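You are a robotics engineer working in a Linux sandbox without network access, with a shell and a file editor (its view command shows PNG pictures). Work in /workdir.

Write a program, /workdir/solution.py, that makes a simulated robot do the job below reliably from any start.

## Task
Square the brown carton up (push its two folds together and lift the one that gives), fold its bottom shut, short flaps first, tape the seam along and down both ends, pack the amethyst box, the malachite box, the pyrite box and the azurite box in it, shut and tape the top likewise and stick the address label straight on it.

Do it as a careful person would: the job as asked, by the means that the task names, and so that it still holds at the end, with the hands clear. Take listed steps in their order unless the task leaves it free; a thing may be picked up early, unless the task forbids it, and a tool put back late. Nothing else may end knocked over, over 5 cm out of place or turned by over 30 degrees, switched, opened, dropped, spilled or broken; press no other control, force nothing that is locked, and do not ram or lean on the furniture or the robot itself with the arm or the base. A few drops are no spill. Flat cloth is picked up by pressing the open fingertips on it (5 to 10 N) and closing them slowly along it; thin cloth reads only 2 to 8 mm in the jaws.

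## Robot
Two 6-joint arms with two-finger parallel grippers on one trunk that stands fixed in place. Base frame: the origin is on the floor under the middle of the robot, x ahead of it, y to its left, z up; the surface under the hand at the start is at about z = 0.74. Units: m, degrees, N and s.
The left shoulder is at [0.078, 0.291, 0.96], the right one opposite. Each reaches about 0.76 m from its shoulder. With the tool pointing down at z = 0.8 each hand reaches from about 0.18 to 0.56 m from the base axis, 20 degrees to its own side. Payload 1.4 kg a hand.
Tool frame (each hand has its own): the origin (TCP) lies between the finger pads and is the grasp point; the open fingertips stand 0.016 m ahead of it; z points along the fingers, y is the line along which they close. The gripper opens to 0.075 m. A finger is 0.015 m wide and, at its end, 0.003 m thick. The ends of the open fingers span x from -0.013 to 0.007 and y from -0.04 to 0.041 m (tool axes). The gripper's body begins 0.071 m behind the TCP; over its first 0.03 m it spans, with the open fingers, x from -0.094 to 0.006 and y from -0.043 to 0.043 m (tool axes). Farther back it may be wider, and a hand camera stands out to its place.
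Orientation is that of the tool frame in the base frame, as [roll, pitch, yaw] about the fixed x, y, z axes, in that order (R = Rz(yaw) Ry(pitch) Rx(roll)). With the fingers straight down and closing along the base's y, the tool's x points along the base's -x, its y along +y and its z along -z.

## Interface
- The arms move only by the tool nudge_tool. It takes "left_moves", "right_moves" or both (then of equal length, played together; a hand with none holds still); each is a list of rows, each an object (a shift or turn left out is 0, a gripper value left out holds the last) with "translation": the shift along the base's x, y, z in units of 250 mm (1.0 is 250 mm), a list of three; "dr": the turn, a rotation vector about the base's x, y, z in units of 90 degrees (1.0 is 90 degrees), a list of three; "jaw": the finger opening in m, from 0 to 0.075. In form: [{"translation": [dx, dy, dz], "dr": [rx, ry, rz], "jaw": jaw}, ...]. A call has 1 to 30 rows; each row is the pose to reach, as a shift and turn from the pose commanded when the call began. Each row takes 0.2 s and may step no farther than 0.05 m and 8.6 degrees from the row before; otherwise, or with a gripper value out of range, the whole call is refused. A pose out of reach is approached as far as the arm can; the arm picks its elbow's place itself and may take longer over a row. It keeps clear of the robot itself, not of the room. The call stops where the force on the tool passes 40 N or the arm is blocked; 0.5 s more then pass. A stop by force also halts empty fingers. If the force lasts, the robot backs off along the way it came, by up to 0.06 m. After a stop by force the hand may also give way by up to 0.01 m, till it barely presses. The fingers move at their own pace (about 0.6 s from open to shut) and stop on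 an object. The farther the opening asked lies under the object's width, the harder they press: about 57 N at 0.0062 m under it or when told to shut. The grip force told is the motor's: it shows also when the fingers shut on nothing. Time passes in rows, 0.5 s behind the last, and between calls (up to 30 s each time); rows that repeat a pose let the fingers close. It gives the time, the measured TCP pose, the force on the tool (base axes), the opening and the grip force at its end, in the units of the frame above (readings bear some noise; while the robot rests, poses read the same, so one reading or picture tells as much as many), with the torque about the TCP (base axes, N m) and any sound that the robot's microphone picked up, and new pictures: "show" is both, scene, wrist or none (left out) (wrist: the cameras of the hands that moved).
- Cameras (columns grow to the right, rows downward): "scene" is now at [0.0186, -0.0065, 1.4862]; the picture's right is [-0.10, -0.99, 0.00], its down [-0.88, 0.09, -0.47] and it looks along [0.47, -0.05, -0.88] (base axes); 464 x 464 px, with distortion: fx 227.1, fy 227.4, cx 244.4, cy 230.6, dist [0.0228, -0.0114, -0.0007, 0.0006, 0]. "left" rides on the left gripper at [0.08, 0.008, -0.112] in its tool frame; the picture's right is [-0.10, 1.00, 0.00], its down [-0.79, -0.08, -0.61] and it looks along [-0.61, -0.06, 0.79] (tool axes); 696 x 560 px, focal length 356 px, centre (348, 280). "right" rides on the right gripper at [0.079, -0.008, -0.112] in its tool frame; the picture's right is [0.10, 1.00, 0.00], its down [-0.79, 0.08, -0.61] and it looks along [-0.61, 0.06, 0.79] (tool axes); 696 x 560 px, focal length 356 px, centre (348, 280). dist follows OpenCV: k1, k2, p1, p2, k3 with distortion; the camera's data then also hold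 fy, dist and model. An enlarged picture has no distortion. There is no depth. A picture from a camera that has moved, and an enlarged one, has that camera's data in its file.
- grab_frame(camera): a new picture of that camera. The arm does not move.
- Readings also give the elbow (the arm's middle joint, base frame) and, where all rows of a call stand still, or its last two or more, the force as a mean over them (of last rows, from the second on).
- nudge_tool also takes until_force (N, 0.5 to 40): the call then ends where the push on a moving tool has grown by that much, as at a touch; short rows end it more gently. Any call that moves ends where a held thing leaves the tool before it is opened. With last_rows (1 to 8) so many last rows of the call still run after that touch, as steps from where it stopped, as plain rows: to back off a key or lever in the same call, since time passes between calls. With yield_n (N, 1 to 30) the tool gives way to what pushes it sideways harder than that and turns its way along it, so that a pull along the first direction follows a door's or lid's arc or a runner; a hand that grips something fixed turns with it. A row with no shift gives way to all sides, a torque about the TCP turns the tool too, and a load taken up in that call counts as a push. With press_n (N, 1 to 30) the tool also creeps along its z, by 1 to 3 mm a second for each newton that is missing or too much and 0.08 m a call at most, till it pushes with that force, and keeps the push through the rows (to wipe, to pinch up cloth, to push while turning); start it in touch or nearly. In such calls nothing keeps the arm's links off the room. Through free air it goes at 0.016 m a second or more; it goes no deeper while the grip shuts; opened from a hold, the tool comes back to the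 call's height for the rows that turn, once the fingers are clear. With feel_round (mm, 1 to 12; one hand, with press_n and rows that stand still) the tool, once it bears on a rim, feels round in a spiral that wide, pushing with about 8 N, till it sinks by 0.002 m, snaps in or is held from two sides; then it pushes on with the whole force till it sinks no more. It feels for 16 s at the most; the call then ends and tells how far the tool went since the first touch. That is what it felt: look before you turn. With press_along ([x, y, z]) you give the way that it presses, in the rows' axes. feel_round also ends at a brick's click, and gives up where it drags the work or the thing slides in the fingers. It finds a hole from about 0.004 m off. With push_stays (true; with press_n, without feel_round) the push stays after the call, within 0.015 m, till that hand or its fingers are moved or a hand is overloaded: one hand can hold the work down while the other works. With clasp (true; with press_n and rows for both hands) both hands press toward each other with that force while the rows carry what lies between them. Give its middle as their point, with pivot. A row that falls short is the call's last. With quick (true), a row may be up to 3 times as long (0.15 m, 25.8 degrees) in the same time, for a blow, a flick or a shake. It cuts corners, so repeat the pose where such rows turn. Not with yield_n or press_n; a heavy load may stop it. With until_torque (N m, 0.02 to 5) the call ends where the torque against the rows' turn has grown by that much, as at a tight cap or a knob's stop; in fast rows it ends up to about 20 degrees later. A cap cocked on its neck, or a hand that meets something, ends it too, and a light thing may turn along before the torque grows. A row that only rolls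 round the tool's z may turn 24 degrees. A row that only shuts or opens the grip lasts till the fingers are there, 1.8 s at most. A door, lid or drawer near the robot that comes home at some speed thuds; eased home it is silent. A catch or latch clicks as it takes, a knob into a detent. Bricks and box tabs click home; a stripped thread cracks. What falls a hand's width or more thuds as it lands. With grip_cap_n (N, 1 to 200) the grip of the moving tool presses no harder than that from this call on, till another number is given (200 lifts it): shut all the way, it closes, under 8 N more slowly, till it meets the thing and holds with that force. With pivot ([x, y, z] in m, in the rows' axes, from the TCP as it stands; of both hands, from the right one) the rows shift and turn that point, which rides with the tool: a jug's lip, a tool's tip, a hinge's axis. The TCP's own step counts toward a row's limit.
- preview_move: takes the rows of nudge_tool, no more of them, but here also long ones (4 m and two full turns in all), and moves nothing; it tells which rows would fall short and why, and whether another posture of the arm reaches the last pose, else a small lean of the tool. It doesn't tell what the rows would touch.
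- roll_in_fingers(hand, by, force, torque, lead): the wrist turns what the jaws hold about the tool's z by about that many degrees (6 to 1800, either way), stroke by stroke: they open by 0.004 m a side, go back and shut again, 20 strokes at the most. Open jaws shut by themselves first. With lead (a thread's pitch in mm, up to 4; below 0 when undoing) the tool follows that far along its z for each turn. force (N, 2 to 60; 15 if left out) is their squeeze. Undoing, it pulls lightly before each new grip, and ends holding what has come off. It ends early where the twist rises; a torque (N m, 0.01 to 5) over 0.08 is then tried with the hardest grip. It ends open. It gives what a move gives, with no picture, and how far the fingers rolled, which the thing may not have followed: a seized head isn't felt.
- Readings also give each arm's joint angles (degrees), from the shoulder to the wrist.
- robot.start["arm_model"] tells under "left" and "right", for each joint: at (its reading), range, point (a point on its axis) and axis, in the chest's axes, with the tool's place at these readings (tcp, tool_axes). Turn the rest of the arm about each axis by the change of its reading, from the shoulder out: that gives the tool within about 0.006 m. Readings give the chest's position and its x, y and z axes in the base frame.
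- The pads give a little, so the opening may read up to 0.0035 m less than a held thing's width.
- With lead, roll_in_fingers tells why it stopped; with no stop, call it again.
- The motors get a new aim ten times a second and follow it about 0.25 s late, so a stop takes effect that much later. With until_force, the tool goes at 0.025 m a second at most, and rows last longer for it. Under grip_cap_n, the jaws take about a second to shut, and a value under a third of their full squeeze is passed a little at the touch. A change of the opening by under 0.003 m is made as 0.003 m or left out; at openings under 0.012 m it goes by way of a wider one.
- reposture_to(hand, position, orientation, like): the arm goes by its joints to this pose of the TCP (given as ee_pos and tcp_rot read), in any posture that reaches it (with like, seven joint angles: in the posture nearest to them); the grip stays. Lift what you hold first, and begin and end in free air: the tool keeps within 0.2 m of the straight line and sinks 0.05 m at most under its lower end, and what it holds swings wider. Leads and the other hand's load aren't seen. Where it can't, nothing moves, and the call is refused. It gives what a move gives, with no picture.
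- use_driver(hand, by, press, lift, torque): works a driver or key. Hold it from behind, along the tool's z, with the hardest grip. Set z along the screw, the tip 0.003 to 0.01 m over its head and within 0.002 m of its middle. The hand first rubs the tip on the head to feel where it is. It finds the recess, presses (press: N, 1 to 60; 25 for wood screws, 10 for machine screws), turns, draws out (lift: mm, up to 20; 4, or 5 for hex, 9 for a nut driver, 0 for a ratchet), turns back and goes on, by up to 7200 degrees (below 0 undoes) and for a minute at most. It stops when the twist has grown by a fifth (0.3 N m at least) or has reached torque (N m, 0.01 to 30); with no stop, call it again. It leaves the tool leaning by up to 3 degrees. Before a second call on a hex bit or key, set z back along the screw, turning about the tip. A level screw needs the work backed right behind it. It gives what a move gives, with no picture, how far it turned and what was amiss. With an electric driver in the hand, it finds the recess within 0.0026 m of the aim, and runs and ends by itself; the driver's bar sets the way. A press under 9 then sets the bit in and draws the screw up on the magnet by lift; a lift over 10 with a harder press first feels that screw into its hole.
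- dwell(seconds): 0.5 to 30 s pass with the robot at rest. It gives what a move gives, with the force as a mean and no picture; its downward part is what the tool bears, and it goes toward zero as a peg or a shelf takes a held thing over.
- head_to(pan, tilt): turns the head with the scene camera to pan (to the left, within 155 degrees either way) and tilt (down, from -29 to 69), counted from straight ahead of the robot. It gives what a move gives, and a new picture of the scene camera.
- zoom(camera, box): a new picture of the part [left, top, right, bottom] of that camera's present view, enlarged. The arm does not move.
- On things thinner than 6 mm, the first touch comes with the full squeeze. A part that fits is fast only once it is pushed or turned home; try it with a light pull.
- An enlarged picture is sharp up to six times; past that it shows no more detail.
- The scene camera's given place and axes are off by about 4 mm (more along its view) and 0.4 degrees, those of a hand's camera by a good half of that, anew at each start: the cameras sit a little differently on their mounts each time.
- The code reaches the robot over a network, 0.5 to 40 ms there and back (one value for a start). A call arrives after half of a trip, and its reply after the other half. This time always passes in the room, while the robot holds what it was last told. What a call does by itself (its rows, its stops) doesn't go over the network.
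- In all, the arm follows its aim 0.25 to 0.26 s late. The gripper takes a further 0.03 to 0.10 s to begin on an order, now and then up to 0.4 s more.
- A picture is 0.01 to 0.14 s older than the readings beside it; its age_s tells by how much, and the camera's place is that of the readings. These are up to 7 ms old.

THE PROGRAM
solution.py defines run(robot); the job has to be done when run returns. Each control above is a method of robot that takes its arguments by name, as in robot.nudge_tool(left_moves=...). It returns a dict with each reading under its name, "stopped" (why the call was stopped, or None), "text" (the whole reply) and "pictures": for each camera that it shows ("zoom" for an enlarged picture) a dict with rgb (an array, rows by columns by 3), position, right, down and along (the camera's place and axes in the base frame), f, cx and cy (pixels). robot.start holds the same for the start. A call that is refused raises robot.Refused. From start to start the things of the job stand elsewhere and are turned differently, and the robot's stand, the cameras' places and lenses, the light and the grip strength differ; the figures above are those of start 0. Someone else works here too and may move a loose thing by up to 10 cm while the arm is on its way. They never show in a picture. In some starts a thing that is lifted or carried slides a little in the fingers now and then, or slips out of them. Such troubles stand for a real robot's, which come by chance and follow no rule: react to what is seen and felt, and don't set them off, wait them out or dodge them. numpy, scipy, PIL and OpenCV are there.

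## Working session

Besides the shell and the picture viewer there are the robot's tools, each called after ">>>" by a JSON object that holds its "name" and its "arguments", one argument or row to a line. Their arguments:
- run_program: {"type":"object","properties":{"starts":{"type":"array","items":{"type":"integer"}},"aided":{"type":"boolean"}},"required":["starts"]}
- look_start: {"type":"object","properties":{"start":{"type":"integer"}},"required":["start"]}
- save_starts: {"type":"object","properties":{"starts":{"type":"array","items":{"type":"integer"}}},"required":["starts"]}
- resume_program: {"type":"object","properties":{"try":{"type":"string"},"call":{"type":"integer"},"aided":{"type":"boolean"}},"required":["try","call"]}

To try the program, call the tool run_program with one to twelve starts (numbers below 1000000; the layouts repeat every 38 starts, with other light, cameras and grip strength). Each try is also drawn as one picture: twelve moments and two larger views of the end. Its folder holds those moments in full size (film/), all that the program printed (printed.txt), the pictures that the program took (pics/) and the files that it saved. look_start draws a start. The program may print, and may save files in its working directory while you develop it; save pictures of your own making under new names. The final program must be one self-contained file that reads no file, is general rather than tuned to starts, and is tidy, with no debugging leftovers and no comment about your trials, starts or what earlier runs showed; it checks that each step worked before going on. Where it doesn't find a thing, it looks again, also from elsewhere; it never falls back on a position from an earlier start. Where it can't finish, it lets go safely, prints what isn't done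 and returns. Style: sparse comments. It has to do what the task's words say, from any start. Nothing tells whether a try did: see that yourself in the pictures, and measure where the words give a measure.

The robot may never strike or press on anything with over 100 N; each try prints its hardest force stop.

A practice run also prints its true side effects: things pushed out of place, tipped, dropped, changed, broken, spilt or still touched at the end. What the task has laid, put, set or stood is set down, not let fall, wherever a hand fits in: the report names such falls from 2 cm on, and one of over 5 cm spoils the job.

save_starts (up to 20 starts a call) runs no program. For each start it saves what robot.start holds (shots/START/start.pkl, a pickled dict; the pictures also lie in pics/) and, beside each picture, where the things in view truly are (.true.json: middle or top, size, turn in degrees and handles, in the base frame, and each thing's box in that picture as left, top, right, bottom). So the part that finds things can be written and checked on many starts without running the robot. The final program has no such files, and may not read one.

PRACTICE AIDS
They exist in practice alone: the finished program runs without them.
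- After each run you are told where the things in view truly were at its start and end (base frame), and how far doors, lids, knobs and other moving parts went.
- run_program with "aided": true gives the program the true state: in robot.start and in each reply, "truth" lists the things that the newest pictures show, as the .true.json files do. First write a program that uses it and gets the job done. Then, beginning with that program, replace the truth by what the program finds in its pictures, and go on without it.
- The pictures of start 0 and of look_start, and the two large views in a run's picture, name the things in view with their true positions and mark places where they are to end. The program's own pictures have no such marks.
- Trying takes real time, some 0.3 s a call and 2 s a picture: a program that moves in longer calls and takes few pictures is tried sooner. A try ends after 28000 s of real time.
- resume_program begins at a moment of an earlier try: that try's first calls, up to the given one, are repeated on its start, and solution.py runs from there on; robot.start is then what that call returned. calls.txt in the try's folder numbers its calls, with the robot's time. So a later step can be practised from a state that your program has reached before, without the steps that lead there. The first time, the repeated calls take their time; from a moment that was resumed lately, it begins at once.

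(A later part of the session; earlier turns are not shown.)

```bash
cd /workdir && cat src/f_open.py src/g_flaps.py
```

```text
# ------------------------------------------------------ opening the carton

HOOK_JAW = 0.07


class Folds:
    """How the hands take the flat carton: a fingertip at the fold that stays, a hooked finger at the other."""

    def __init__(self, bot, carton, along, lean):
        self.bot, self.along, self.lean = bot, along, lean
        self.stay, self.lift = ('right', 'left') if carton.turned else ('left', 'right')
        self.side = SIDE[self.stay]
        self.yaw, self.across = carton.yaw, carton.right * self.side
        self.foot = carton.place((along, 0, TABLE)) - self.across * 0.175
        self.at = {self.stay: vec(-0.003, -0.003 * self.side, 0.016), self.lift: vec(-0.003, -HOOK_JAW / 2 * self.side, 0.016)}
        self.floor = {self.stay: 0.0, self.lift: 0.008}

    def points(self, angle, out=0.0):
        hook = self.foot + self.across * (0.21 + 0.14 * cos(angle) + out) + UP * 0.14 * sin(angle)
        return {self.stay: self.foot - self.across * out + UP * self.floor[self.stay], self.lift: hook + UP * self.floor[self.lift]}

    def goal(self, angle, force=0.0, out=0.0, up=0.0, bear=0.0):
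        P = self.points(angle, out)
        push = unit(P[self.stay] - P[self.lift]) * force
        return {self.stay: self.bot.pose(self.stay, P[self.stay] + UP * up, down(self.yaw, self.lean, -36 * self.side), 0,
                                         self.at[self.stay], self.across * force - UP * bear),
                self.lift: self.bot.pose(self.lift, P[self.lift] + UP * up, down(self.yaw, self.lean, 16 * self.side), HOOK_JAW,
                                         self.at[self.lift], push)}

    def span(self, angle=None):
        """How far the fingertips are apart, or ought to be at this angle."""
        P = {h: self.bot.point(h, self.at[h]) for h in HANDS} if angle is None else self.points(angle)
        return np.linalg.norm(P['left'] - P['right'])

    def clearance(self, blocks):
        return min(gap(*self.bot.balls(h, pose), blocks) for h, pose in self.goal(0, out=0.012).items())


def plan_folds(job, *but):
    blocks = job.blocks(job.carton, *but)

    def merit(folds):
        reach = min(room(h, pose) for angle, force, up in ((0, 0, 0.05), (10, 16, 0), (90, 4, 0))
                    for h, pose in folds.goal(angle, force, up=up).items())
        return min(folds.clearance(blocks), 0.012) * 2000 + 3 * min(reach, 12) - abs(folds.along) * 100 - folds.lean * 0.2
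    return max((Folds(job.bot, job.carton, along, lean) for along in np.arange(-0.04, 0.041, 0.01) for lean in (0, 10, 20)), key=merit)


def place_for_tube(job, tube_now):
    """The nearest the lying carton can be slid to the work spot, with room to lean it over."""
    blocks, side = job.blocks(job.carton), -1 if tube_now.turned else 1
    ideal = job.spot + vec(0.03 * side, -0.04, 0)
    rim = np.array([(x, y * side, z, r) for x in np.linspace(-0.118, 0.118, 9)
                    for y, z, r in ((-0.135, 0.76, 0.012), (-0.1, 0.75, 0.0), (0.11, 0.75, 0.0), (0.145, 0.78, 0.0), (0.18, 0.812, 0.0))]
                   + [(x, y, 0.75, 0.0) for x in (-0.118, 0.118) for y in np.linspace(-0.1, 0.1, 7)])

    def cost(trial):
        half = replace(trial, centre=(trial.centre + tube_now.centre) / 2, yaw=(trial.yaw + tube_now.yaw) / 2)
        free = min(gap(trial.place(rim[:, :3]), rim[:, 3], blocks), gap(half.place(rim[rim[:, 2] < 0.755, :3]), 0, blocks) + 0.008)
        return (apart(trial.centre, ideal) + abs(trial.yaw) * 0.002 + 20 * max(0, 0.015 - free)
                + 10 * max(0, job.table_from + 0.09 - trial.centre[0]) + 0.2 * apart(trial.centre, tube_now.centre))
    return min((replace(tube_now, centre=tube_now.centre + vec(x, y, 0), yaw=tube_now.yaw * k)
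                for x in np.arange(-0.08, 0.081, 0.02) for y in np.arange(-0.12, 0.141, 0.02) for k in (1, 0.5, 0)), key=cost)


def push_open(job):
    bot = job.bot
    for _ in range(3):
        before, folds = job.carton, plan_folds(job)
        job.travel(folds.goal(0, out=0.012, up=0.05))
        bot.settle(*HANDS)
        pic = job.look(level(before.centre, 0.76), 0.52)
        job.see_hands(pic, *HANDS)
        job.carton, score = fit(pic, before, 0.02, 6)
        if score > 0.42:
            break
        job.park()
        job.carton = job.find('carton', find_flat, before, 0.6)
    folds = Folds(bot, job.carton, folds.along, folds.lean)
    stay, lift = folds.stay, folds.lift

    # The fingertips feel for the table; the hook then stands level with the fold.
    folds.floor = {h: 0.0 for h in HANDS}
    bot.go(folds.goal(0, out=0.012, up=0.015))
    bot.go(folds.goal(0, out=0.012, up=-0.012), step=0.007)
    folds.floor = {h: bot.point(h, folds.at[h])[2] - TABLE for h in HANDS}
    folds.floor[lift] += (0.009, 0.011, 0.007, 0.013)[job.attempt % 4]
    height = folds.points(0)[lift][2]
    for out in (0.011, 0.008, 0.005, 0.003):
        bot.go(folds.goal(0, out=out, bear=1))
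        miss = height - bot.point(lift, folds.at[lift])[2]
        folds.floor[lift] += np.clip(miss * 0.7, -0.003, 0.003)
    bot.go(*[folds.goal(0, force, bear=3) for force in (0, 4, 8, 12)], step=0.012, turn=4)
    flat, more = folds.span(), 0.0
    for angle, force in ((8, 18), (20, 18), (30, 14), (45, 10), (60, 7), (75, 5), (92, 3)):
        for _ in range(3):
            bot.go(folds.goal(angle, force + more, bear=2), step=0.012, turn=4)
            lag = folds.span() - folds.span(angle)
            if lag < -0.05:
                raise Trouble('a finger slipped off its fold')
            if lag < 0.008:
                break
            more = min(more + 150 * lag, 10)
        more *= 0.7
        if angle == 45 and flat - folds.span() < 0.008 or lag > 0.04:
            bot.go(*[folds.goal(a, 6, bear=2) for a in (30, 15, 0)], folds.goal(0, out=0.012), folds.goal(0, out=0.012, up=0.05), step=0.012)
            raise Trouble('the carton did not open')

    foot = bot.point(stay, folds.at[stay])
    lying = Carton(level(foot + folds.across * 0.107 - heading(folds.yaw) * folds.along), folds.yaw, 'lying', before.turned)
    job.carton = lying
    there, goals = place_for_tube(job, lying), []
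    folds.floor[stay] += 0.005
    for t in np.linspace(0, 1, 6):
        job.carton = replace(lying, centre=lying.centre + (there.centre - lying.centre) * t, yaw=lying.yaw + (there.yaw - lying.yaw) * t)
        folds.yaw, folds.across = job.carton.yaw, job.carton.right * folds.side
        folds.foot = job.carton.place((folds.along, 0, TABLE)) - folds.across * 0.107
        goals.append(folds.goal(92, 3.5))
    bot.go(*goals, step=0.012, turn=3)

    # The hook's other finger bears on the top and leans the carton past square, so that it springs back to square.
    at = folds.at[lift] * vec(1, -1, 1)
    start = level(bot.point(lift, at), 0.888)
    bot.go({lift: lean_pose(bot, lift, start, 90, job.carton.yaw, folds.lean, at, 8)}, step=0.01)
    away = bot.pose(stay, folds.foot - folds.across * 0.012, down(folds.yaw, folds.lean, -36 * folds.side), 0, folds.at[stay])
    bot.go({stay: away}, {stay: (away[0] + UP * 0.05 - folds.across * 0.01, away[1], 0)})
    job.park(stay)
    lean_over(job, lift, start, folds.lean, at)


def lean_pose(bot, hand, start, angle, yaw, lean, at, force):
    over = heading(yaw + 90) * -SIDE[hand]
    return bot.pose(hand, start - over * 0.14 * cos(angle) + UP * 0.14 * (sin(angle) - 1), down(yaw, lean, -8 * SIDE[hand]), None, at,
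                    -UP * force + over * force * 0.2 * (angle < 125))


def lean_over(job, hand, start, lean, at):
    bot, yaw = job.bot, job.carton.yaw
    bot.go(*[{hand: lean_pose(bot, hand, start, a, yaw, lean, at, 8)} for a in (105, 120, 132, 142)], step=0.012)
    bot.wait(10)
    bot.go(*[{hand: lean_pose(bot, hand, start + UP * up, a, yaw, lean, at, force)}
             for a, up, force in ((125, 0, 3), (110, 0.002, 0), (95, 0.004, 0), (85, 0.008, 0), (80, 0.05, 0))], step=0.012)


def square_up(job):
    if job.carton.stance == 'flat':
        push_open(job)
    job.park()
    job.see_carton()


def clasp(bot, P, yaw, pitch, force=0.0, out=0.0, bear=0.0):
    """Both end walls between the open left fingertips, which steer the carton, and the closed right ones.

    pitch turns the left hand about the line through the two hands.
    """
    right = heading(yaw - 90)
    half = LENGTH / 2 + 0.0025 + out
    return {'left': bot.pose('left', P - right * half, rot(UP, yaw) @ rot(EY, pitch) @ down(-90, 58), 0.075,
                             vec(-0.012, 0, 0.016), right * force + UP * bear),
            'right': bot.pose('right', P + right * half, rot(UP, yaw) @ rot(EY, pitch / 4 - 8) @ down(0, 0, 42), 0,
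                              vec(-0.003, 0.003, 0.015), -right * force + UP * bear)}


def take_by_ends(job, pitch, force):
    def goal(**how):
        return clasp(job.bot, job.carton.middle, job.carton.yaw, pitch, **how)
    job.hover(lambda: goal(out=0.025), 0.04)
    job.bot.go(goal(out=0.02))
    job.bot.settle(*HANDS)
    job.bot.go(goal(), goal(force=force), step=0.008)


def let_go(job, P, yaw, pitch):
    job.bot.go(clasp(job.bot, P, yaw, pitch), clasp(job.bot, P, yaw, pitch, out=0.025), step=0.01)
    job.bot.go(clasp(job.bot, P + UP * 0.04, yaw, pitch, out=0.045))


def tip_over(job, stance, forward=True):
    """Lifts the carton, gives it a quarter turn about its length and sets it down on the work spot."""
    bot, force = job.bot, 4.5
    first, last = (-48, 34) if forward else (32, -52)
    take_by_ends(job, first, force)
    before = job.carton
    job.carton = replace(before, centre=job.spot, yaw=0, stance=stance, skew=0)
    high, low = level(job.spot, 0.895), job.carton.middle
    bot.go(clasp(bot, level(before.centre, 0.895), before.yaw, first, force, bear=0.35),
           *[clasp(bot, high + level(before.centre - high) * (1 - t), before.yaw * (1 - t), first + (last - first) * t, force, bear=0.35)
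             for t in np.linspace(0, 1, 12)[1:]], step=0.012, turn=4)
    bot.go(clasp(bot, low + UP * 0.012, 0, last, force, bear=0.35), clasp(bot, low, 0, last, force), step=0.008)
    let_go(job, low, 0, last)


def stand_up(job):
    job.front_is_near = not job.carton.turned
    tip_over(job, 'bottom up', job.front_is_near)
    job.see_carton()
    straighten(job)


def turn_upright(job):
    tip_over(job, 'lying')
    job.carton = replace(job.carton, flaps=SHUT)
    tip_over(job, 'upright')
    job.carton = replace(job.carton, flaps=UNFOLDED)
    job.front_is_near = not job.front_is_near
    job.see_carton()


def straighten(job):
    """Slides the standing carton back to the work spot, and square, where it has drifted."""
    for _ in range(2):
        if not job.carton.differs(Thing(job.spot, 0), 0.018, 7) and abs(job.carton.skew) < 7:
            return
        take_by_ends(job, 0, 4)
        job.carton = replace(job.carton, centre=job.spot, yaw=0, skew=0)
        job.bot.go(clasp(job.bot, job.carton.middle, 0, 0, 4), step=0.01, turn=3)
        let_go(job, job.carton.middle, 0, 0)
        job.see_carton()


def cheeks(bot, M, yaw, force=0.0, out=0.0):
    """Closed fingertips on both long walls, for any yaw from 0 to -180."""
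    def through(*values):
        return np.interp(-yaw, (0, 90, 180), values)
    more = max(0, M[0] - 0.39) * 250
    axes = {'left': down(through(0, -10, 0), through(33, 18, 25 + more), through(-33, -35, -47)),
            'right': down(0, through(5 + more, 10, 33), 33)}
    return {h: bot.pose(h, M - heading(yaw) * SIDE[h] * (WIDTH / 2 + 0.008 + out) - UP * 0.018, axes[h], 0,
                        force=heading(yaw) * SIDE[h] * force) for h in HANDS}


def turn_round(job):
    """Turns the shut carton end for end."""
    bot = job.bot
    job.hover(lambda: cheeks(bot, job.carton.at(), job.carton.yaw, out=0.025), 0.045)
    M, yaw = job.carton.at(), job.carton.yaw
    there = level(job.spot, M[2])
    bot.go(cheeks(bot, M, yaw, out=0.025))
    bot.settle(*HANDS)
    bot.go(cheeks(bot, M, yaw), cheeks(bot, M, yaw, 3), step=0.012)
    bot.go(*[cheeks(bot, M + (there - M) * t, yaw + (-190 - yaw) * t, 3) for t in np.linspace(0, 1, 30)[1:]], turn=7)
    free = cheeks(bot, there, -190, out=0.02)
    bot.go(free, {h: raised(pose, 0.045) for h, pose in free.items()}, step=0.015)
    job.front_is_near = not job.front_is_near
    job.carton = replace(job.carton, centre=job.spot, yaw=10)
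    job.park()
    job.see_carton(wide=True)
    straighten(job)


# ------------------------------------------------------------------- flaps

def short_flaps(bot, carton, angle, force):
    """The inner fingertip of each open hand on its short flap."""
    goal, reach = {}, np.interp(angle, (30, 80), (0.056, 0.046))
    for h in HANDS:
        s = SIDE[h]
        inward = carton.right * s
        way, push = inward * sin(angle) + UP * cos(angle), inward * cos(angle) - UP * sin(angle)
        R = down(carton.yaw, 14, -s * np.interp(angle, (30, 110), (24, 4)))
        goal[h] = bot.pose(h, carton.at(-s * LENGTH / 2, -0.022, -0.004) + way * reach - push * 0.006, R, 0.075,
                           vec(-0.003, -s * 0.039, 0.013), push * force)
    return goal


def fold_short_flaps(job):
    """Folds both in and nips each to its wall for a while, which sets the crease so far that they stay down."""
    bot = job.bot
    job.hover(lambda: short_flaps(bot, job.carton, -25, 0), 0.03)
    carton = job.carton

    def nip(depth, jaw, force):
        return {h: bot.pose(h, carton.at(-SIDE[h] * 0.102, -0.022, -depth), down(carton.yaw, 14, -4 * SIDE[h]), jaw, force=-UP * force)
                for h in HANDS}
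    bot.go(short_flaps(bot, carton, -20, 0))
    bot.settle(*HANDS)
    bot.go(*[short_flaps(bot, carton, a, f) for a, f in ((-5, 0), (5, 2), (20, 3.5), (40, 4), (60, 4.5), (80, 4.5), (100, 4), (125, 4))], step=0.01)
    for jaw in (0.055, 0.03, 0.014):
        bot.go(nip(0.036, jaw, 2), hold=2, grip_cap_n=12)
    bot.wait(12)
    bot.go(nip(0.03, 0.075, 1), hold=3)
    bot.go(*[short_flaps(bot, carton, a, 0) for a in (110, 90, 70)], step=0.008)
    bot.go({h: bot.shifted(h, UP * 0.06) for h in HANDS})
    job.carton = replace(carton, flaps=(0, 98, 0, 98))


def long_flaps(carton, angle):
    """For each hand the place of its fingertip, its axes and the way that it pushes: left the near flap, right the far one."""
    reach, thick = np.interp(angle, (50, 90), (0.057, 0.05)), np.interp(angle, (0, 90), (0.010, 0.006))
    more = max(0, carton.centre[0] - 0.39) * 250
    touch = {}
    for h, lean in (('left', 12), ('right', 10 + more)):
        s = SIDE[h]
        inward = carton.ahead * s
        way, push = inward * sin(angle) + UP * cos(angle), inward * cos(angle) - UP * sin(angle)
        hinge = carton.at(-s * np.interp(angle, (50, 85), (0, 0.012)), -s * WIDTH / 2)
        touch[h] = hinge + way * reach - push * thick, down(carton.yaw, lean, -33 * s), push
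    return touch


def fold_long_flaps(job):
    bot = job.bot
    force = {h: 0.0 for h in HANDS}

    def goal(angle, share=1.0):
        return {h: bot.pose(h, P, R, 0, force=push * force[h] * share) for h, (P, R, push) in long_flaps(job.carton, angle).items()}
    job.hover(lambda: goal(-22), 0.04)
    bot.go(goal(-20))
    bot.settle(*HANDS)
    for angle, least in ((-5, 0), (3, 2), (12, 4), (24, 5), (36, 5), (48, 5), (60, 5), (75, 5), (90, 5)):
        force = {h: max(force[h], least) for h in HANDS}
        for _ in range(3):
            bot.go(goal(angle), step=0.012)
            lag = {h: (P - bot.point(h)) @ push for h, (P, _, push) in long_flaps(job.carton, angle).items()}
            if angle > 0:
                force = {h: np.clip(force[h] + 100 * lag[h], 0, 11) for h in HANDS}
            if max(lag.values()) < 0.008:
                break
        if max(lag.values()) > 0.024:
            bot.go(goal(0, 0.3), goal(-20, 0), step=0.01)
            raise Trouble('the long flaps catch on the short ones')
    bot.wait(12)
    bot.go(goal(80, 0.7), goal(65, 0.3), goal(50, 0), goal(30, 0), step=0.008)
    bot.go({h: bot.shifted(h, UP * 0.04) for h in HANDS})
    job.carton = replace(job.carton, flaps=(54, 98, 54, 98))


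def fold_shut(job):
    fold_short_flaps(job)
    job.see_carton()
    straighten(job)
    fold_long_flaps(job)
    job.park()
    job.see_carton()
    straighten(job)
```

```bash
cd /workdir && cat src/d_eye.py; cat tools/build.py tools/logs.sh tools/ck.py tools/vis.py tools/layouts.py
```

```text
# ------------------------------------------------------------------ vision

class Picture:
    """An undistorted picture; shade holds balls (middles, radii) that may hide things in it."""

    def __init__(self, data, shade=None):
        self.eye = vec(*data['position'])
        self.axes = np.array([data['right'], data['down'], data['along']], float)
        self.f, self.cx, self.cy = data['f'], data['cx'], data['cy']
        self.rgb = data['rgb'].astype(np.float32)
        self.shade = shade
        self.slopes = {}
        log = np.log(cv2.GaussianBlur(self.rgb, (0, 0), 0.8) + 4)
        red, yellow, light = log[..., 0] - log[..., 1], log[..., 1] - log[..., 2], log[..., 1]
        wood = (red > 0.04) & (red < 0.4) & (yellow > 0.17) & (yellow < 0.62) & (light > 3.8)
        wood = wood if wood.mean() > 0.02 else light > 0
        # Wood and card set the white balance: grey things come out at 0, 0.
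        self.red = red - np.median(red[wood]) + 0.19
        self.yellow = yellow - np.median(yellow[wood]) + 0.35
        self.light = light - np.median(light[wood])

    def pixel(self, P):
        d = (np.asarray(P) - self.eye) @ self.axes.T
        z = np.maximum(d[..., 2], 1e-3)
        return np.stack([self.cx + self.f * d[..., 0] / z, self.cy + self.f * d[..., 1] / z], axis=-1)

    def point(self, pixels, z):
        pixels = np.asarray(pixels, float)
        u, v = (pixels[..., 0] - self.cx) / self.f, (pixels[..., 1] - self.cy) / self.f
        ray = np.stack([u, v, np.ones_like(u)], axis=-1) @ self.axes
        return self.eye + ray * ((z - self.eye[2]) / np.minimum(ray[..., 2], -1e-3))[..., None]

    def scale(self, P):
        return self.f / max((np.asarray(P) - self.eye) @ self.axes[2], 0.05)

    def sample(self, image, P):
        uv = self.pixel(P).astype(np.float32)
        flat = uv.reshape(-1, uv.shape[-2], 2)
        out = np.concatenate([cv2.remap(image, flat[i:i + 30000], None, cv2.INTER_LINEAR) for i in range(0, len(flat), 30000)])
        return out.reshape(uv.shape[:-1] + image.shape[2:])

    def shows(self, P, parts=()):
        """Which points are inside the picture and hidden neither by the arms nor by these cuboids."""
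        uv = self.pixel(P)
        seen = (uv > 3).all(axis=1) & (uv < np.array(self.rgb.shape[1::-1]) - 4).all(axis=1)
        sight = self.eye - P
        if self.shade is not None:
            middles, radii = self.shade
            d = middles[None] - P[:, None]
            t = np.clip(np.einsum('nmk,nk->nm', d, sight) / (sight ** 2).sum(axis=1)[:, None], 0, 1)
            seen &= (np.linalg.norm(d - t[..., None] * sight[:, None], axis=2) > radii).all(axis=1)
        for centre, half, R in parts:
            start, way, half = (P - centre) @ R, sight @ R + 1e-12, np.maximum(half - 0.0004, 1e-5)
            t0, t1 = (-half - start) / way, (half - start) / way
            seen &= np.maximum(np.minimum(t0, t1).max(axis=1), 0) >= np.maximum(t0, t1).min(axis=1)
        return seen

    def edges(self, blur):
        """The colour structure tensor, scaled so that a step of any width reads as its height."""
        blur = round(max(blur, 0.7) * 2) / 2
        if blur not in self.slopes:
            tones = np.dstack([self.light, 0.8 * self.yellow, 2.5 * (self.red - 0.45 * self.yellow)]).astype(np.float32)
            tones = cv2.GaussianBlur(tones, (0, 0), blur) * np.float32(2.5 * np.hypot(blur, 1.1))
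            gy, gx = np.gradient(tones, axis=(0, 1))
            self.slopes[blur] = np.dstack([(gx * gx).sum(axis=2), (gx * gy).sum(axis=2), (gy * gy).sum(axis=2)])
        return self.slopes[blur]

    def mask(self, colour):
        r, y, light = self.red, self.yellow, self.light
        return {'amethyst': lambda: (y < -0.16) & (r > 0.06),
                'azurite': lambda: (y < -0.2) & (r < -0.08) & (r < -0.25 * y - 0.16),
                'malachite': lambda: (r < -0.18) & (y > 0.06),
                'pyrite': lambda: (y > 0.52) & (r < 0.3 * y),
                'red': lambda: (r > 0.5) & (y < 0.4 * r),
                'white': lambda: (np.hypot(r, y) < 0.15) & (light > -0.15)}[colour]()


def blobs(mask, least):
    contours = cv2.findContours(mask.astype(np.uint8), cv2.RETR_EXTERNAL, cv2.CHAIN_APPROX_NONE)[0]
    return [c[:, 0] for c in contours if len(c) >= least]


def footprint(pic, outline, z):
    """Middle, yaw, length and width of the least rectangle round an outline that lies at this height."""
    (x, y), (a, b), yaw = cv2.minAreaRect(pic.point(outline, z)[:, :2].astype(np.float32) * 1000)
    return vec(x, y, 0) / 1000, wrap(yaw + 90 * (b > a), 180), max(a, b) / 1000, min(a, b) / 1000


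def cuboid_edges(centre, half, R):
    corners = centre + (CORNERS * half) @ R.T
    return [(corners[i], corners[j]) for i, j in itertools.combinations(range(8), 2)
            if np.abs(CORNERS[i] - CORNERS[j]).sum() == 2 and np.linalg.norm(corners[i] - corners[j]) > 0.006]


def dots(lines, pitch):
    """Points along the lines, and the direction at each."""
    points, ways = [], []
    for p, q in lines:
        n = max(1, round(np.linalg.norm(q - p) / pitch))
        points.append(p + np.outer((np.arange(n) + 0.5) / n, q - p))
        ways.append(np.tile(unit(q - p), (n, 1)))
    return np.vstack(points), np.vstack(ways)


def outline(pic, thing, pitch, chosen=slice(None)):
    """Dots on those edges of a thing that the picture can show, in the thing's own axes."""
    parts = thing.parts()
    points, ways = dots([e for part in parts[chosen] for e in cuboid_edges(*part)] + thing.marks(), pitch)
    seen = pic.shows(thing.place(points), [(thing.place(c), half, rot(UP, thing.yaw) @ R) for c, half, R in parts])
    return points[seen], ways[seen]


def evidence(pic, P, ways, blur, shifts):
    """For each shift, how well (0 to 1) the picture has edges along the ways at the points."""
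    along = pic.pixel(P + ways * 0.002) - pic.pixel(P)
    tx, ty = (along / np.linalg.norm(along, axis=1, keepdims=True)).T
    J = pic.sample(pic.edges(blur * pic.scale(P.mean(axis=0))), P[None] + shifts[:, None])
    across = J[..., 0] * ty * ty - 2 * J[..., 1] * tx * ty + J[..., 2] * tx * tx
    step = np.sqrt(np.maximum(across - 2 * (J[..., 0] + J[..., 2] - across), 0))
    return (step / (step + 0.1)).mean(axis=1)


def fit(pic, thing, reach=0.012, swing=6.0, rise=0.0):
    """Shifts and turns a thing till its edges match the picture; gives it with its score."""
    size = max(np.linalg.norm(half[:2]) for _, half, _ in thing.bulk())
    score = 0.0
    for step in (size / 30, size / 80, size / 250):
        points, ways = outline(pic, thing, size / 12)
        if len(points) < 12:
            return thing, 0.0
        turn = np.degrees(step / size) * 1.3
        line, lift, yaws = (np.arange(-np.ceil(a / b), np.ceil(a / b) + 0.5) * b
                            for a, b in ((reach, step), (rise, step * 2), (swing, turn)))
        shifts = np.stack(np.meshgrid(line, line, lift), axis=-1).reshape(-1, 3)
        scores = np.array([evidence(pic, thing.centre + points @ rot(UP, thing.yaw + a).T,
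                                    ways @ rot(UP, thing.yaw + a).T, step * 0.7, shifts) for a in yaws])
        i, j = np.unravel_index(scores.argmax(), scores.shape)
        thing, score = replace(thing, centre=thing.centre + shifts[j], yaw=thing.yaw + yaws[i]), scores[i, j]
        reach, swing, rise = step * 1.2, turn * 1.2, rise and step * 2
    return thing, score


def best_fit(tries, least):
    thing, score = max(tries, key=lambda t: t[1], default=(None, 0))
    return thing if score >= least else None


def on_table(P):
    return 0.12 < P[0] < 0.8 and -0.8 < P[1] < 0.62


def find_flat(pics):
    """The flat carton, by the two dark slots between its upper flaps."""
    tries = []
    for pic in pics:
        size = int(0.011 * pic.scale((0.4, -0.15, TABLE))) | 1
        dark = cv2.morphologyEx(pic.light, cv2.MORPH_BLACKHAT, np.ones((size, size), np.uint8))
        for slot in blobs((dark > 0.3) & (pic.yellow > 0.15), 30):
            middle, yaw, length, width = footprint(pic, slot, TABLE + 0.011)
            if 0.04 < length < 0.085 and width < 0.012 and on_table(middle):
                for end, turned in itertools.product((1, -1), (False, True)):
                    centre = middle - rot(UP, yaw) @ vec(0.082 * end, -0.035 if turned else 0.035, 0)
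                    tries.append(fit(pic, Carton(centre, yaw, 'flat', turned), 0.012, 4))
    return best_fit(tries, 0.4)


def find_box(pics, name, rise=0.0):
    tries = []
    for pic in pics:
        lid = cv2.morphologyEx(pic.mask(name).astype(np.uint8), cv2.MORPH_CLOSE, np.ones((5, 5), np.uint8))
        for blob in blobs(lid, 60):
            middle, yaw, length, width = footprint(pic, blob, TABLE + BOX[2] - 0.004)
            if 0.045 < length < 0.095 and 0.03 < width < 0.075 and on_table(middle):
                tries += [fit(pic, Box(middle, yaw + a), 0.009, 14, rise) for a in ((0, 90) if length < width * 1.15 else (0,))]
    return best_fit(tries, 0.45)


def find_label(pics):
    tries = []
    for pic in pics:
        size = int(0.008 * pic.scale((0.55, 0.15, LABEL_Z))) | 1
        kernel = cv2.getStructuringElement(cv2.MORPH_ELLIPSE, (size, size))
        paper = np.zeros(pic.light.shape, np.uint8)
        cv2.fillPoly(paper, blobs(pic.mask('white'), 60), 1)
        for blob in blobs(cv2.morphologyEx(paper, cv2.MORPH_OPEN, kernel), 60):
            middle, yaw, length, width = footprint(pic, blob, LABEL_Z)
            if abs(length - LABEL[0]) < 0.02 and abs(width - LABEL[1]) < 0.015 and on_table(middle):
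                tries.append(fit(pic, Label(middle, yaw), 0.006, 4))
    return best_fit(tries, 0.5)


def find_gun(pics):
    """The tape gun, by its red hub and its red handle."""
    tries = []
    for pic in pics:
        reds = blobs(cv2.morphologyEx(pic.mask('red').astype(np.uint8), cv2.MORPH_OPEN, np.ones((7, 7), np.uint8)), 60)
        hubs = [f[0] for f in (footprint(pic, r, 0.795) for r in reds) if 0.055 < f[3] and f[2] < 0.09]
        handles = [f[0] for f in (footprint(pic, r, GUN_Z) for r in reds) if 0.1 < f[2] < 0.17 and f[3] < 0.06]
        for hub, handle in itertools.product(hubs, handles):
            if abs(apart(hub, handle) - apart(ROLL, HANDLE)) < 0.025:
                yaw = yaw_of(hub - handle) - yaw_of(ROLL - HANDLE)
                tries.append(fit(pic, Gun(hub - rot(UP, yaw) @ ROLL, yaw), 0.006, 5))
    return best_fit(tries, 0.3)


def fit_flaps(pic, carton, which=(NEAR, FAR, RIGHT, LEFT)):
    """Finds the angles of the upper flaps, one after the other."""
    for k in which:
        def score(angle):
            trial = replace(carton, flaps=carton.flaps[:k] + (angle,) + carton.flaps[k + 1:])
            points, ways = outline(pic, trial, 0.008, slice(3 * k + 1, 3 * k + 2))
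            if len(points) < 5:
                return 0
            match = evidence(pic, trial.place(points), ways @ rot(UP, trial.yaw).T, 0.001, np.zeros((1, 3)))[0]
            return (match - 0.2) * np.sqrt(len(points))
        angle = max(np.arange(-12, 93 if k in (NEAR, FAR) else 118, 2.0), key=score)
        carton = replace(carton, flaps=carton.flaps[:k] + (angle,) + carton.flaps[k + 1:])
    return carton


def find_carton(pic, guess, wide):
    carton, score = fit(pic, guess, 0.11 if wide else 0.025, 45 if wide else 12)
    if guess.stance != 'upright' and guess.flaps[NEAR] < 30:
        for skews, reach, swing in ((np.arange(-24, 25, 8), 0.008, 8), (np.arange(-3, 4, 3), 0.003, 2)):
            carton, score = max((fit(pic, replace(carton, skew=carton.skew + a), reach, swing) for a in skews), key=lambda t: t[1])
    return replace(carton, yaw=wrap(carton.yaw, 180)) if score > 0.3 else None
#!/usr/bin/env python3
# build.py            final program;   build.py dev [python lines...]   with the dev hooks
import sys,glob
parts=[f for f in sorted(glob.glob('/workdir/src/*.py')) if len(sys.argv)>1 or 'zz_' not in f]
s=''.join(open(f).read() for f in parts)+''.join(a+'\n' for a in sys.argv[2:])
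compile(s,'solution.py','exec')
open('/workdir/solution.py','w').write(s)
print('built',len(s.splitlines()),'lines')
#!/bin/bash
# logs.sh [run number] : logs of the newest run (env W width, G grep -v pattern)
cd /workdir/runs; n=${1:-$(ls | tail -1 | cut -d_ -f1)}
for d in ${n}_*; do echo "##### $d"; grep -v "${G:-^XXX}" $d/log.txt | cut -c1-${W:-150}; tail -5 $d/printed.txt 2>/dev/null | grep -v '^$' | cut -c1-200; done
#!/usr/bin/env python3
# ck.py RUN : call numbers at which the steps begin
import sys,re
d='/workdir/runs/'+sys.argv[1]; calls=[(int(l.split()[0]),float(l.split()[1])) for l in open(d+'/calls.txt') if l[:1].isdigit()]
out=[]
for l in open(d+'/log.txt'):
    m=re.match(r'== (\d+) (\w+) t=([\d.]+)',l)
    if m and float(m[3])>0: t=float(m[3]); out.append(f"{m[1]} {m[2]}:{max((c for c in calls if abs(c[1]-t)<=min(abs(k[1]-t) for k in calls)+1e-6),key=lambda c:c[0])[0]}")
print(' | '.join(out),'| last',calls[-1])
import glob,pickle,time,sys,json
exec(''.join(open(f).read() for f in sorted(glob.glob('/workdir/src/[a-x]*.py'))))
np.set_printoptions(precision=4,suppress=True,linewidth=200)
def draw(pic,things,k=1.0,pitch=0.006):
    im=cv2.resize(np.clip(pic.rgb,0,255).astype('u1'),None,fx=k,fy=k,interpolation=cv2.INTER_CUBIC)
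    for t in things:
        if t is None: continue
        for u,v in pic.pixel(t.place(outline(pic,t,pitch)[0])): cv2.circle(im,(int(((u+.5)*k-.5)*8),int(((v+.5)*k-.5)*8)),5,(0,255,255),-1,cv2.LINE_AA,3)
    return im
def sheet(ims,cols,w=None,fn='/tmp/m.png'):
    h0,w0=ims[0].shape[:2]; w=w or w0; ims=[cv2.resize(i,(w,w*h0//w0),interpolation=cv2.INTER_AREA) for i in ims]
    while len(ims)%cols: ims.append(ims[0]*0)
    cv2.imwrite(fn,np.vstack([np.hstack(ims[i:i+cols]) for i in range(0,len(ims),cols)])[:,:,::-1])
import json,glob,numpy as np
L={}
for s in range(38):
    d={}
    for f in glob.glob(f'/workdir/shots/{s}/pics/*.true.json'):
        for t in json.load(open(f))['things']: d[t['name']]=t
    L[s]=d
```

```bash
cd /workdir && for f in tp0 tp1 tp2 tp4 fl4 yw0 lb1 lb2; do echo "#### $f"; cat exp/$f.py; done
```

```text
#### tp0

ROLLER=vec(0.142,-0.051,0); ROLL=vec(0.037,0.0075,0); WEIGHT=4.5; COM=vec(0.02,-0.005,-0.003)
GB=(vec(-0.055,-0.017,0.0),down(0,12)@rot(UP,180)); GA=(vec(-0.07,-0.017,0.0),down(0,20))
def gunframe(t,phi):
    d=-UP; gx=cs(phi)*d+sn(phi)*t; gy=sn(phi)*d-cs(phi)*t
    return np.column_stack([gx,gy,np.cross(gx,gy)])
def held(P,G,g=GB): return P+G@(g[0]-ROLLER),G@g[1]
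def roller(b,g=GB):
    p,R=b.read('right'); G=R@g[1].T
    return p-G@(g[0]-ROLLER)
def gaim(P,G,push=(0,0,0),g=GB,w=WEIGHT):
    p,R=held(P,G,g); f=vec(*push)
    return loaded('right',p,R,f+UP*w,np.cross(P-p,f)+np.cross(P+G@(COM-ROLLER)-p,UP*w))
def gunst(b,tag):
    g=T(b,'red tape gun')
    print(f'[{tag}]','roller',np.round(roller(b)*1000),'F',np.round(b.force('right')),g and (g['centre'],g['yaw'],g['tilt']),tstate(b)[:75],b.now.get('stopped') or '')
def carton(b,end='bottom'):
    H={w:vec(*T(b,f'brown carton {w} {end} flap')['pivot']) for w in ('front','back')}
    fwd=unit((H['back']-H['front'])*vec(1,1,0)); return (H['back']+H['front'])/2,fwd,np.cross(fwd,UP)
#### tp1

RR=0.0115
def lhold(M,fwd,e,s,z,gap,F,lean=40):
    R=down(yaw_of(e),lean); P=M+e*s+UP*z
    return (*loaded('left',*pt(P,R,(-0.003,0,0.015)),vec(*F)),gap)
def lwhere(b): return at(b,'left',(-0.003,0,0.015))
#### tp2

def run(robot):
    b=Bot(robot); restore(b,'038_start4'); C=(0.42,-0.2,0.9)
    M,fwd,e=carton(b); print(M,fwd); t=-e
    b.swing(right=gaim(M+e*0.22+UP*0.08,gunframe(t,5)))
    b.move(right=[gaim(M+e*0.15-UP*0.04,gunframe(t,5))]); gunst(b,'ready')
    b.swing(left=lhold(M,fwd,e,-0.01,0.09,0.06,(0,0,0))); b.move(left=[lhold(M,fwd,e,-0.01,0.06,0.06,(0,0,0))]); b.settle('left')
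    for z,gap,f in ((0.046,0.06,0),(0.036,0.052,6),(0.024,0.044,11),(0.012,0.038,13),(0.004,0.036,15),(0.002,0.036,17)):
        b.move(left=[lhold(M,fwd,e,-0.01,z,gap,-UP*f)],step=0.008); print(z,f,np.round((lwhere(b)-M)*1000),tstate(b)[:85])
    snap(b,C,70,'held',True)
    M,fwd,e=carton(b); print(M,fwd); t=-e
    def go(s,z,phi,push,n=1,tag=''):
        P=M+e*s+UP*z; F=e*push[0]+UP*push[1]
        b.move(right=[gaim(P,gunframe(t,phi),F)],left=[lhold(M,fwd,e,-0.01,0.002,0.036,-UP*17-e*push[0])],step=0.008)
        d=roller(b)-M; print(tag,s,z,phi,push,'-> roller',np.round([d@e*1000,d@fwd*1000,d[2]*1000]),'F',np.round(b.force('right')),'left',np.round((lwhere(b)-M)*1000),tstate(b)[:75])
    w=0.109+RR; top=0.004+RR
    go(w+0.01,-0.04,5,(0,0)); go(w,-0.04,5,(-2,0)); go(w,-0.04,5,(-6,0)); snap(b,C,70,'wall',True)
    go(w,-0.02,5,(-6,1)); go(w,0.0,5,(-6,2)); snap(b,C,70,'up',True)
    go(0.109+RR*0.7,0.004+RR*0.7,0,(-5,-3)); go(0.109,top,-5,(-2,-7)); go(0.08,top,-10,(-2,-8)); go(0.05,top,-10,(-2,-8)); snap(b,C,70,'top',True)
    print([ (x['name'],x) for x in b.now['truth'] if 'tape' in x['name']])
#### tp4

def run(robot):
    b=Bot(robot); restore(b,'041_start4'); C=(0.42,-0.2,0.9)
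    M,fwd,e=carton(b); fwd,e=-fwd,-e; print(M,fwd); t=-e
    b.swing(right=gaim(M+e*0.22+UP*0.1,gunframe(t,5)))
    b.move(right=[gaim(M+e*0.145-UP*0.04,gunframe(t,5))]); gunst(b,'ready')
    lh=lambda z,F: (*loaded('left',*pt(M-e*0.03+UP*z,down(-55,35),(-0.003,0,0.015)),vec(*F)),0.04)
    b.swing(left=lh(0.05,(0,0,0))); b.settle('left'); b.move(left=[lh(0.005,(0,0,0)),lh(0.004,-UP*12)],step=0.015)
    def go(s,z,phi,push,n=1,tag=''):
        P=M+e*s+UP*z; F=e*push[0]+UP*push[1]
        b.move(right=[gaim(P,gunframe(t,phi),F)],left=[lh(0.004,-UP*12)],step=0.008)
        d=roller(b)-M; print(tag,s,z,phi,push,'-> roller',np.round([d@e*1000,d@fwd*1000,d[2]*1000]),'F',np.round(b.force('right')),'left',np.round((lwhere(b)-M)*1000),tstate(b)[:35])
    w=0.109+RR; top=0.004+RR
    go(w,-0.04,5,(-1,0)); go(w,-0.04,5,(-3,0)); go(w,-0.025,5,(-3,0)); go(w,-0.01,5,(-3,0)); go(w,-0.002,5,(-2.5,0));
    go(0.109+RR*0.7,0.004+RR*0.7,5,(-1,-2)); go(0.109,top,5,(0,-4)); go(0.07,top,5,(0,-5)); go(0.07,top+0.02,5,(0,0)); 
    b.move(right=[gaim(M+e*0.2+UP*0.1,gunframe(t,5))],left=[lh(0.004,(0,0,0)),lh(0.05,(0,0,0))])
    gun_down(b)
    b.swing(right=viewpose(M+e*0.26-fwd*0.1+UP*0.06,M+e*0.11+fwd*0.02-UP*0.07)); wsnap(b,'right',M+e*0.11-UP*0.04,150); snap(b,C,70,'',True)
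#### fl4

cc=(-0.003,0,0.013)
def longs(M,fwd,e,a):
    r=np.interp(a,[50,90],[0.057,0.05]); out={}
    for h,s,R in (('left',1,down(yaw_of(fwd),12,-33)),('right',-1,down(yaw_of(fwd),10,33))):
        n=fwd*s; w=np.interp(a,[0,90],[0.010,0.006])
        P=M-n*0.072-e*s*np.interp(a,[50,85],[0,0.012])+n*(r*sn(a)-w*cs(a))+UP*(r*cs(a)+w*sn(a))
        out[h]=(P,R,n*cs(a)-UP*sn(a))
    return out
def aims(g,f): return {h:loaded(h,*pt(P,R,cc),d*f[h]) for h,(P,R,d) in g.items()}
def run(robot):
    b=Bot(robot); restore(b,'028_start4','030_start4','035_start4','036_start4'); C=(0.42,-0.15,0.88)
    M,fwd,e=carton(b); print(M,fwd); f=dict(left=0,right=0)
    g=aims(longs(M,fwd,e,-20),f); b.swing(**{h:(p+UP*0.05,R) for h,(p,R) in g.items()}); mv(b,g); b.settle(*HANDS)
    for a,f0 in ((-5,0),(3,2),(12,4),(24,5),(36,5),(48,5),(60,5),(72,5),(82,5),(90,5)):
        g=longs(M,fwd,e,a); f={h:max(f[h],f0) for h in f}
        for k in range(3):
            mv(b,aims(g,f),step=0.012)
            err={h:(P-at(b,h,cc))@d for h,(P,R,d) in g.items()}
            print(a,*[f'{h[0]} f{f[h]:.1f} lag{err[h]*1000:.0f} {np.round((at(b,h,cc)-g[h][0])*1000)}' for h in f],tstate(b)[:80])
            if a>0: f={h:np.clip(f[h]+100*err[h],0,12) for h in f}
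            if max(err.values())<0.008: break
    snap(b,C,70,'',True)
    for a,k in ((80,0.7),(65,0.4),(50,0),(25,0)): mv(b,aims(longs(M,fwd,e,a),{h:f[h]*k for h in f}),step=0.01); print(a,tstate(b))
    b.move(left=[shift(b,'left',UP*0.03-e*0.08)],right=[shift(b,'right',UP*0.03+e*0.08)]); snap(b,C,70,'',True)
    G0=rot(UP,10); P0=vec(0.464,-0.406,0.769)+G0@ROLLER; G1=rot(UP,52); P1=P0+G0@(ROLL-ROLLER)-G1@(ROLL-ROLLER)+vec(0,-0.02,0)
    p,R=held(P0,G0,GA); b.move(right=[(p+UP*0.2,R,0.06)]); b.move(right=[(p+UP*0.04,R)]); b.settle('right'); b.move(right=[(p,R)],step=0.015); b.grip('right',0,5)
    b.move(right=[gaim(P0+UP*0.012,G0,g=GA),gaim(P1+UP*0.012,G1,g=GA),held(P1,G1,GA)],step=0.015); b.grip('right',0.06,4); gunst(b,'turned')
    b.move(right=[shift(b,'right',UP*0.09)])
    p,R=held(P1,G1); b.swing(right=(p+UP*0.09,R)); b.move(right=[(p+UP*0.04,R)]); b.settle('right'); b.move(right=[(p,R)],step=0.015); b.grip('right',0,5)
    b.move(right=[gaim(P1+UP*0.01,G1),gaim(P1+UP*0.15,G1)],step=0.02); gunst(b,'up')
    G=gunframe(-e,5); P=M+e*0.17-UP*0.04
    b.swing(right=gaim(P,G)); snap(b,(0.42,-0.25,0.92),90,'',True); gunst(b,'ready')
#### yw0

def cheek(h,M,yaw,r,f=0,depth=0.022):
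    """left hand on the wall at -heading(yaw), right hand on the opposite one"""
    n=heading(yaw); s=1 if h=='left' else -1; k=-yaw
    f3=lambda *v: np.interp(k,[0,90,180],v)
    R=down(f3(0,-10,0),f3(33,18,25),f3(-33,-35,-47)) if h=='left' else down(0,f3(5,10,33),33)
    P=M-n*s*(r+0.006)-UP*depth
    return (*loaded(h,*pt(P,R,(-0.003,0,0.013)),n*s*f),0)
def cheeks(*a,**k): return {h:cheek(h,*a,**k) for h in HANDS}
def quarter(b,M,yaw,r,M2,yaw2):
    g=cheeks(M,yaw,r+0.025); b.swing(**{h:(p+UP*0.045,R,j) for h,(p,R,j) in g.items()}); mv(b,g); b.settle(*HANDS)
    mv(b,cheeks(M,yaw,r),step=0.015); mv(b,cheeks(M,yaw,r,3),step=0.015); st(b,'clasped')
    ws=[cheeks(M+(M2-M)*k,yaw+(yaw2-yaw)*k,r,3) for k in np.linspace(0,1,28)[1:]]
    b.move(**{h:[w[h] for w in ws] for h in HANDS},turn=7); st(b,'turned')
    mv(b,cheeks(M2,yaw2,r+0.02),step=0.015); b.move(**{h:[shift(b,h,UP*0.045)] for h in HANDS}); st(b,'free')
G0=rot(UP,10); P0=vec(0.464,-0.406,0.769)+G0@ROLLER; G1=rot(UP,52); P1=P0+G0@(ROLL-ROLLER)-G1@(ROLL-ROLLER)+vec(0,-0.02,0)
def gun_down(b):
    b.swing(right=gaim(P1+UP*0.2,G1)); b.move(right=[gaim(P1+UP*0.02,G1)]); b.move(right=[gaim(P1+UP*0.002,G1),held(P1,G1)],step=0.008); b.grip('right',0.06,4); gunst(b,'laid')
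    b.move(right=[shift(b,'right',UP*0.2)])
def gun_up(b):
    p,R=held(P1,G1); b.swing(right=(p+UP*0.2,R,0.06)); b.move(right=[(p+UP*0.04,R)]); b.settle('right'); b.move(right=[(p,R)],step=0.015); b.grip('right',0,5)
    b.move(right=[gaim(P1+UP*0.01,G1),gaim(P1+UP*0.19,G1)],step=0.025); gunst(b,'up')
#### lb1

def flat(yaw,pitch,s=1):
    z=heading(yaw)*cs(pitch)-UP*sn(pitch); return frame(z,UP*s)
def lab(b,tag):
    t=T(b,'address label'); f=T(b,'label feeder')
    print(tag,'tip',np.round(tipof(b,'left')*1000),'F',np.round(b.force('left')),'w',b.width('left'),t and (t['centre'],t['yaw'],t['tilt'],t['size']),f and f['centre'],b.now.get('sound') or '')
def run(robot):
    b=Bot(robot); restore(b,'041_start4','042_start4')
    b.move(right=[shift(b,'right',UP*0.1-EY*0.1)],left=[shift(b,'left',UP*0.08+EY*0.1)])
    snap(b,(0.55,0.2,0.8),45,'',True); print(T(b,'address label'),T(b,'label feeder'))
    N=vec(0.503,0.22,0.815); R=flat(0,30,S)
    b.swing(left=tp(N-EX*0.05+UP*0.06,R,0.03)); b.move(left=[tp(N-EX*0.02,R)]); b.settle('left'); wsnap(b,'left',N+EX*0.02,130); lab(b,'pre')
    b.move(left=[tp(N+EX*0.016,R)],step=0.008); lab(b,'in'); b.grip('left',0,5); lab(b,'shut'); wsnap(b,'left',N+EX*0.02,130)
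    for d,z in ((0,0.005),(-0.02,0.01),(-0.05,0.02),(-0.09,0.04),(-0.12,0.08)):
        b.move(left=[tp(N+EX*d+UP*z,R)],step=0.01); lab(b,f'{d}')
        if d in (-0.02,-0.12): wsnap(b,'left',tipof(b,'left')+EX*0.04,170)
    snap(b,tipof(b,'left')+EX*0.05,50,'',True)
S=-1
#### lb2

def flat(yaw,pitch,s=1):
    z=heading(yaw)*cs(pitch)-UP*sn(pitch); return frame(z,UP*s)
def lab(b,tag):
    t=T(b,'address label'); d=t and vec(*t['centre'])-M
    print(tag,'tip',np.round((tipof(b,'left')-M)@np.c_[e,fwd,UP]*1000),'F',np.round(b.force('left')),t and (np.round(d@np.c_[e,fwd,UP]*1000),t['yaw'],t['tilt'],t['foot_top_z']),b.now.get('sound') or '')
M=vec(0.4155,-0.167,0.911); e=heading(-70); fwd=np.cross(UP,e)
def run(robot):
    b=Bot(robot); restore(b,'041_start4','042_start4','049_start4')
    R=flat(-70,30,-1); E=M-e*0.039-fwd*0.02
    b.move(left=[shift(b,'left',UP*0.1)]); b.swing(left=tp(E+e*0.02+UP*0.1,R)); b.settle('left'); snap(b,M,50,'',True); lab(b,'over')
    for s,z in ((0.022,0.07),(0.012,0.05),(0.004,0.03),(0,0.012),(0,0.005)):
        b.move(left=[tp(E+e*s+UP*z,R)],step=0.008); lab(b,z)
    snap(b,M,50,'',True)
    RR=down(0,10,25); press=lambda s,c,z,f: (*loaded('right',*tp(M+e*s+fwd*(c-0.02)+UP*z,RR),-UP*f),0)
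    b.swing(right=press(0.035,0,0.05,0)); b.move(right=[press(0.035,0,0.004,0),press(0.035,0,0,5)],step=0.012); lab(b,'pressed')
    b.move(left=[tp(E+UP*0.008,R,0.01)],hold=3); lab(b,'open'); wsnap(b,'left',E,80)
    b.move(left=[tp(E-e*0.04+UP*0.012,R)],step=0.006); lab(b,'out'); snap(b,M,50,'',True)
    b.move(left=[tp(E-e*0.1+UP*0.08,R)])
    b.move(right=[press(0.035,0,0,0),press(0.035,0,0.02,0)]); lab(b,'free'); snap(b,M,50,'',True)
    for s in (0,-0.04):
        b.move(right=[press(s,0,0.02,0),press(s,0,0,0),press(s,0,0,5),press(s,0,0,0),press(s,0,0.02,0)],step=0.015); lab(b,s)
    b.move(right=[shift(b,'right',UP*0.05-EY*0.2)]); snap(b,M,50,'',True)
    b.note(robot.head_to(pan=-10,tilt=45)); snap(b,(0.8,-0.15,0.76),60,'',True)
```

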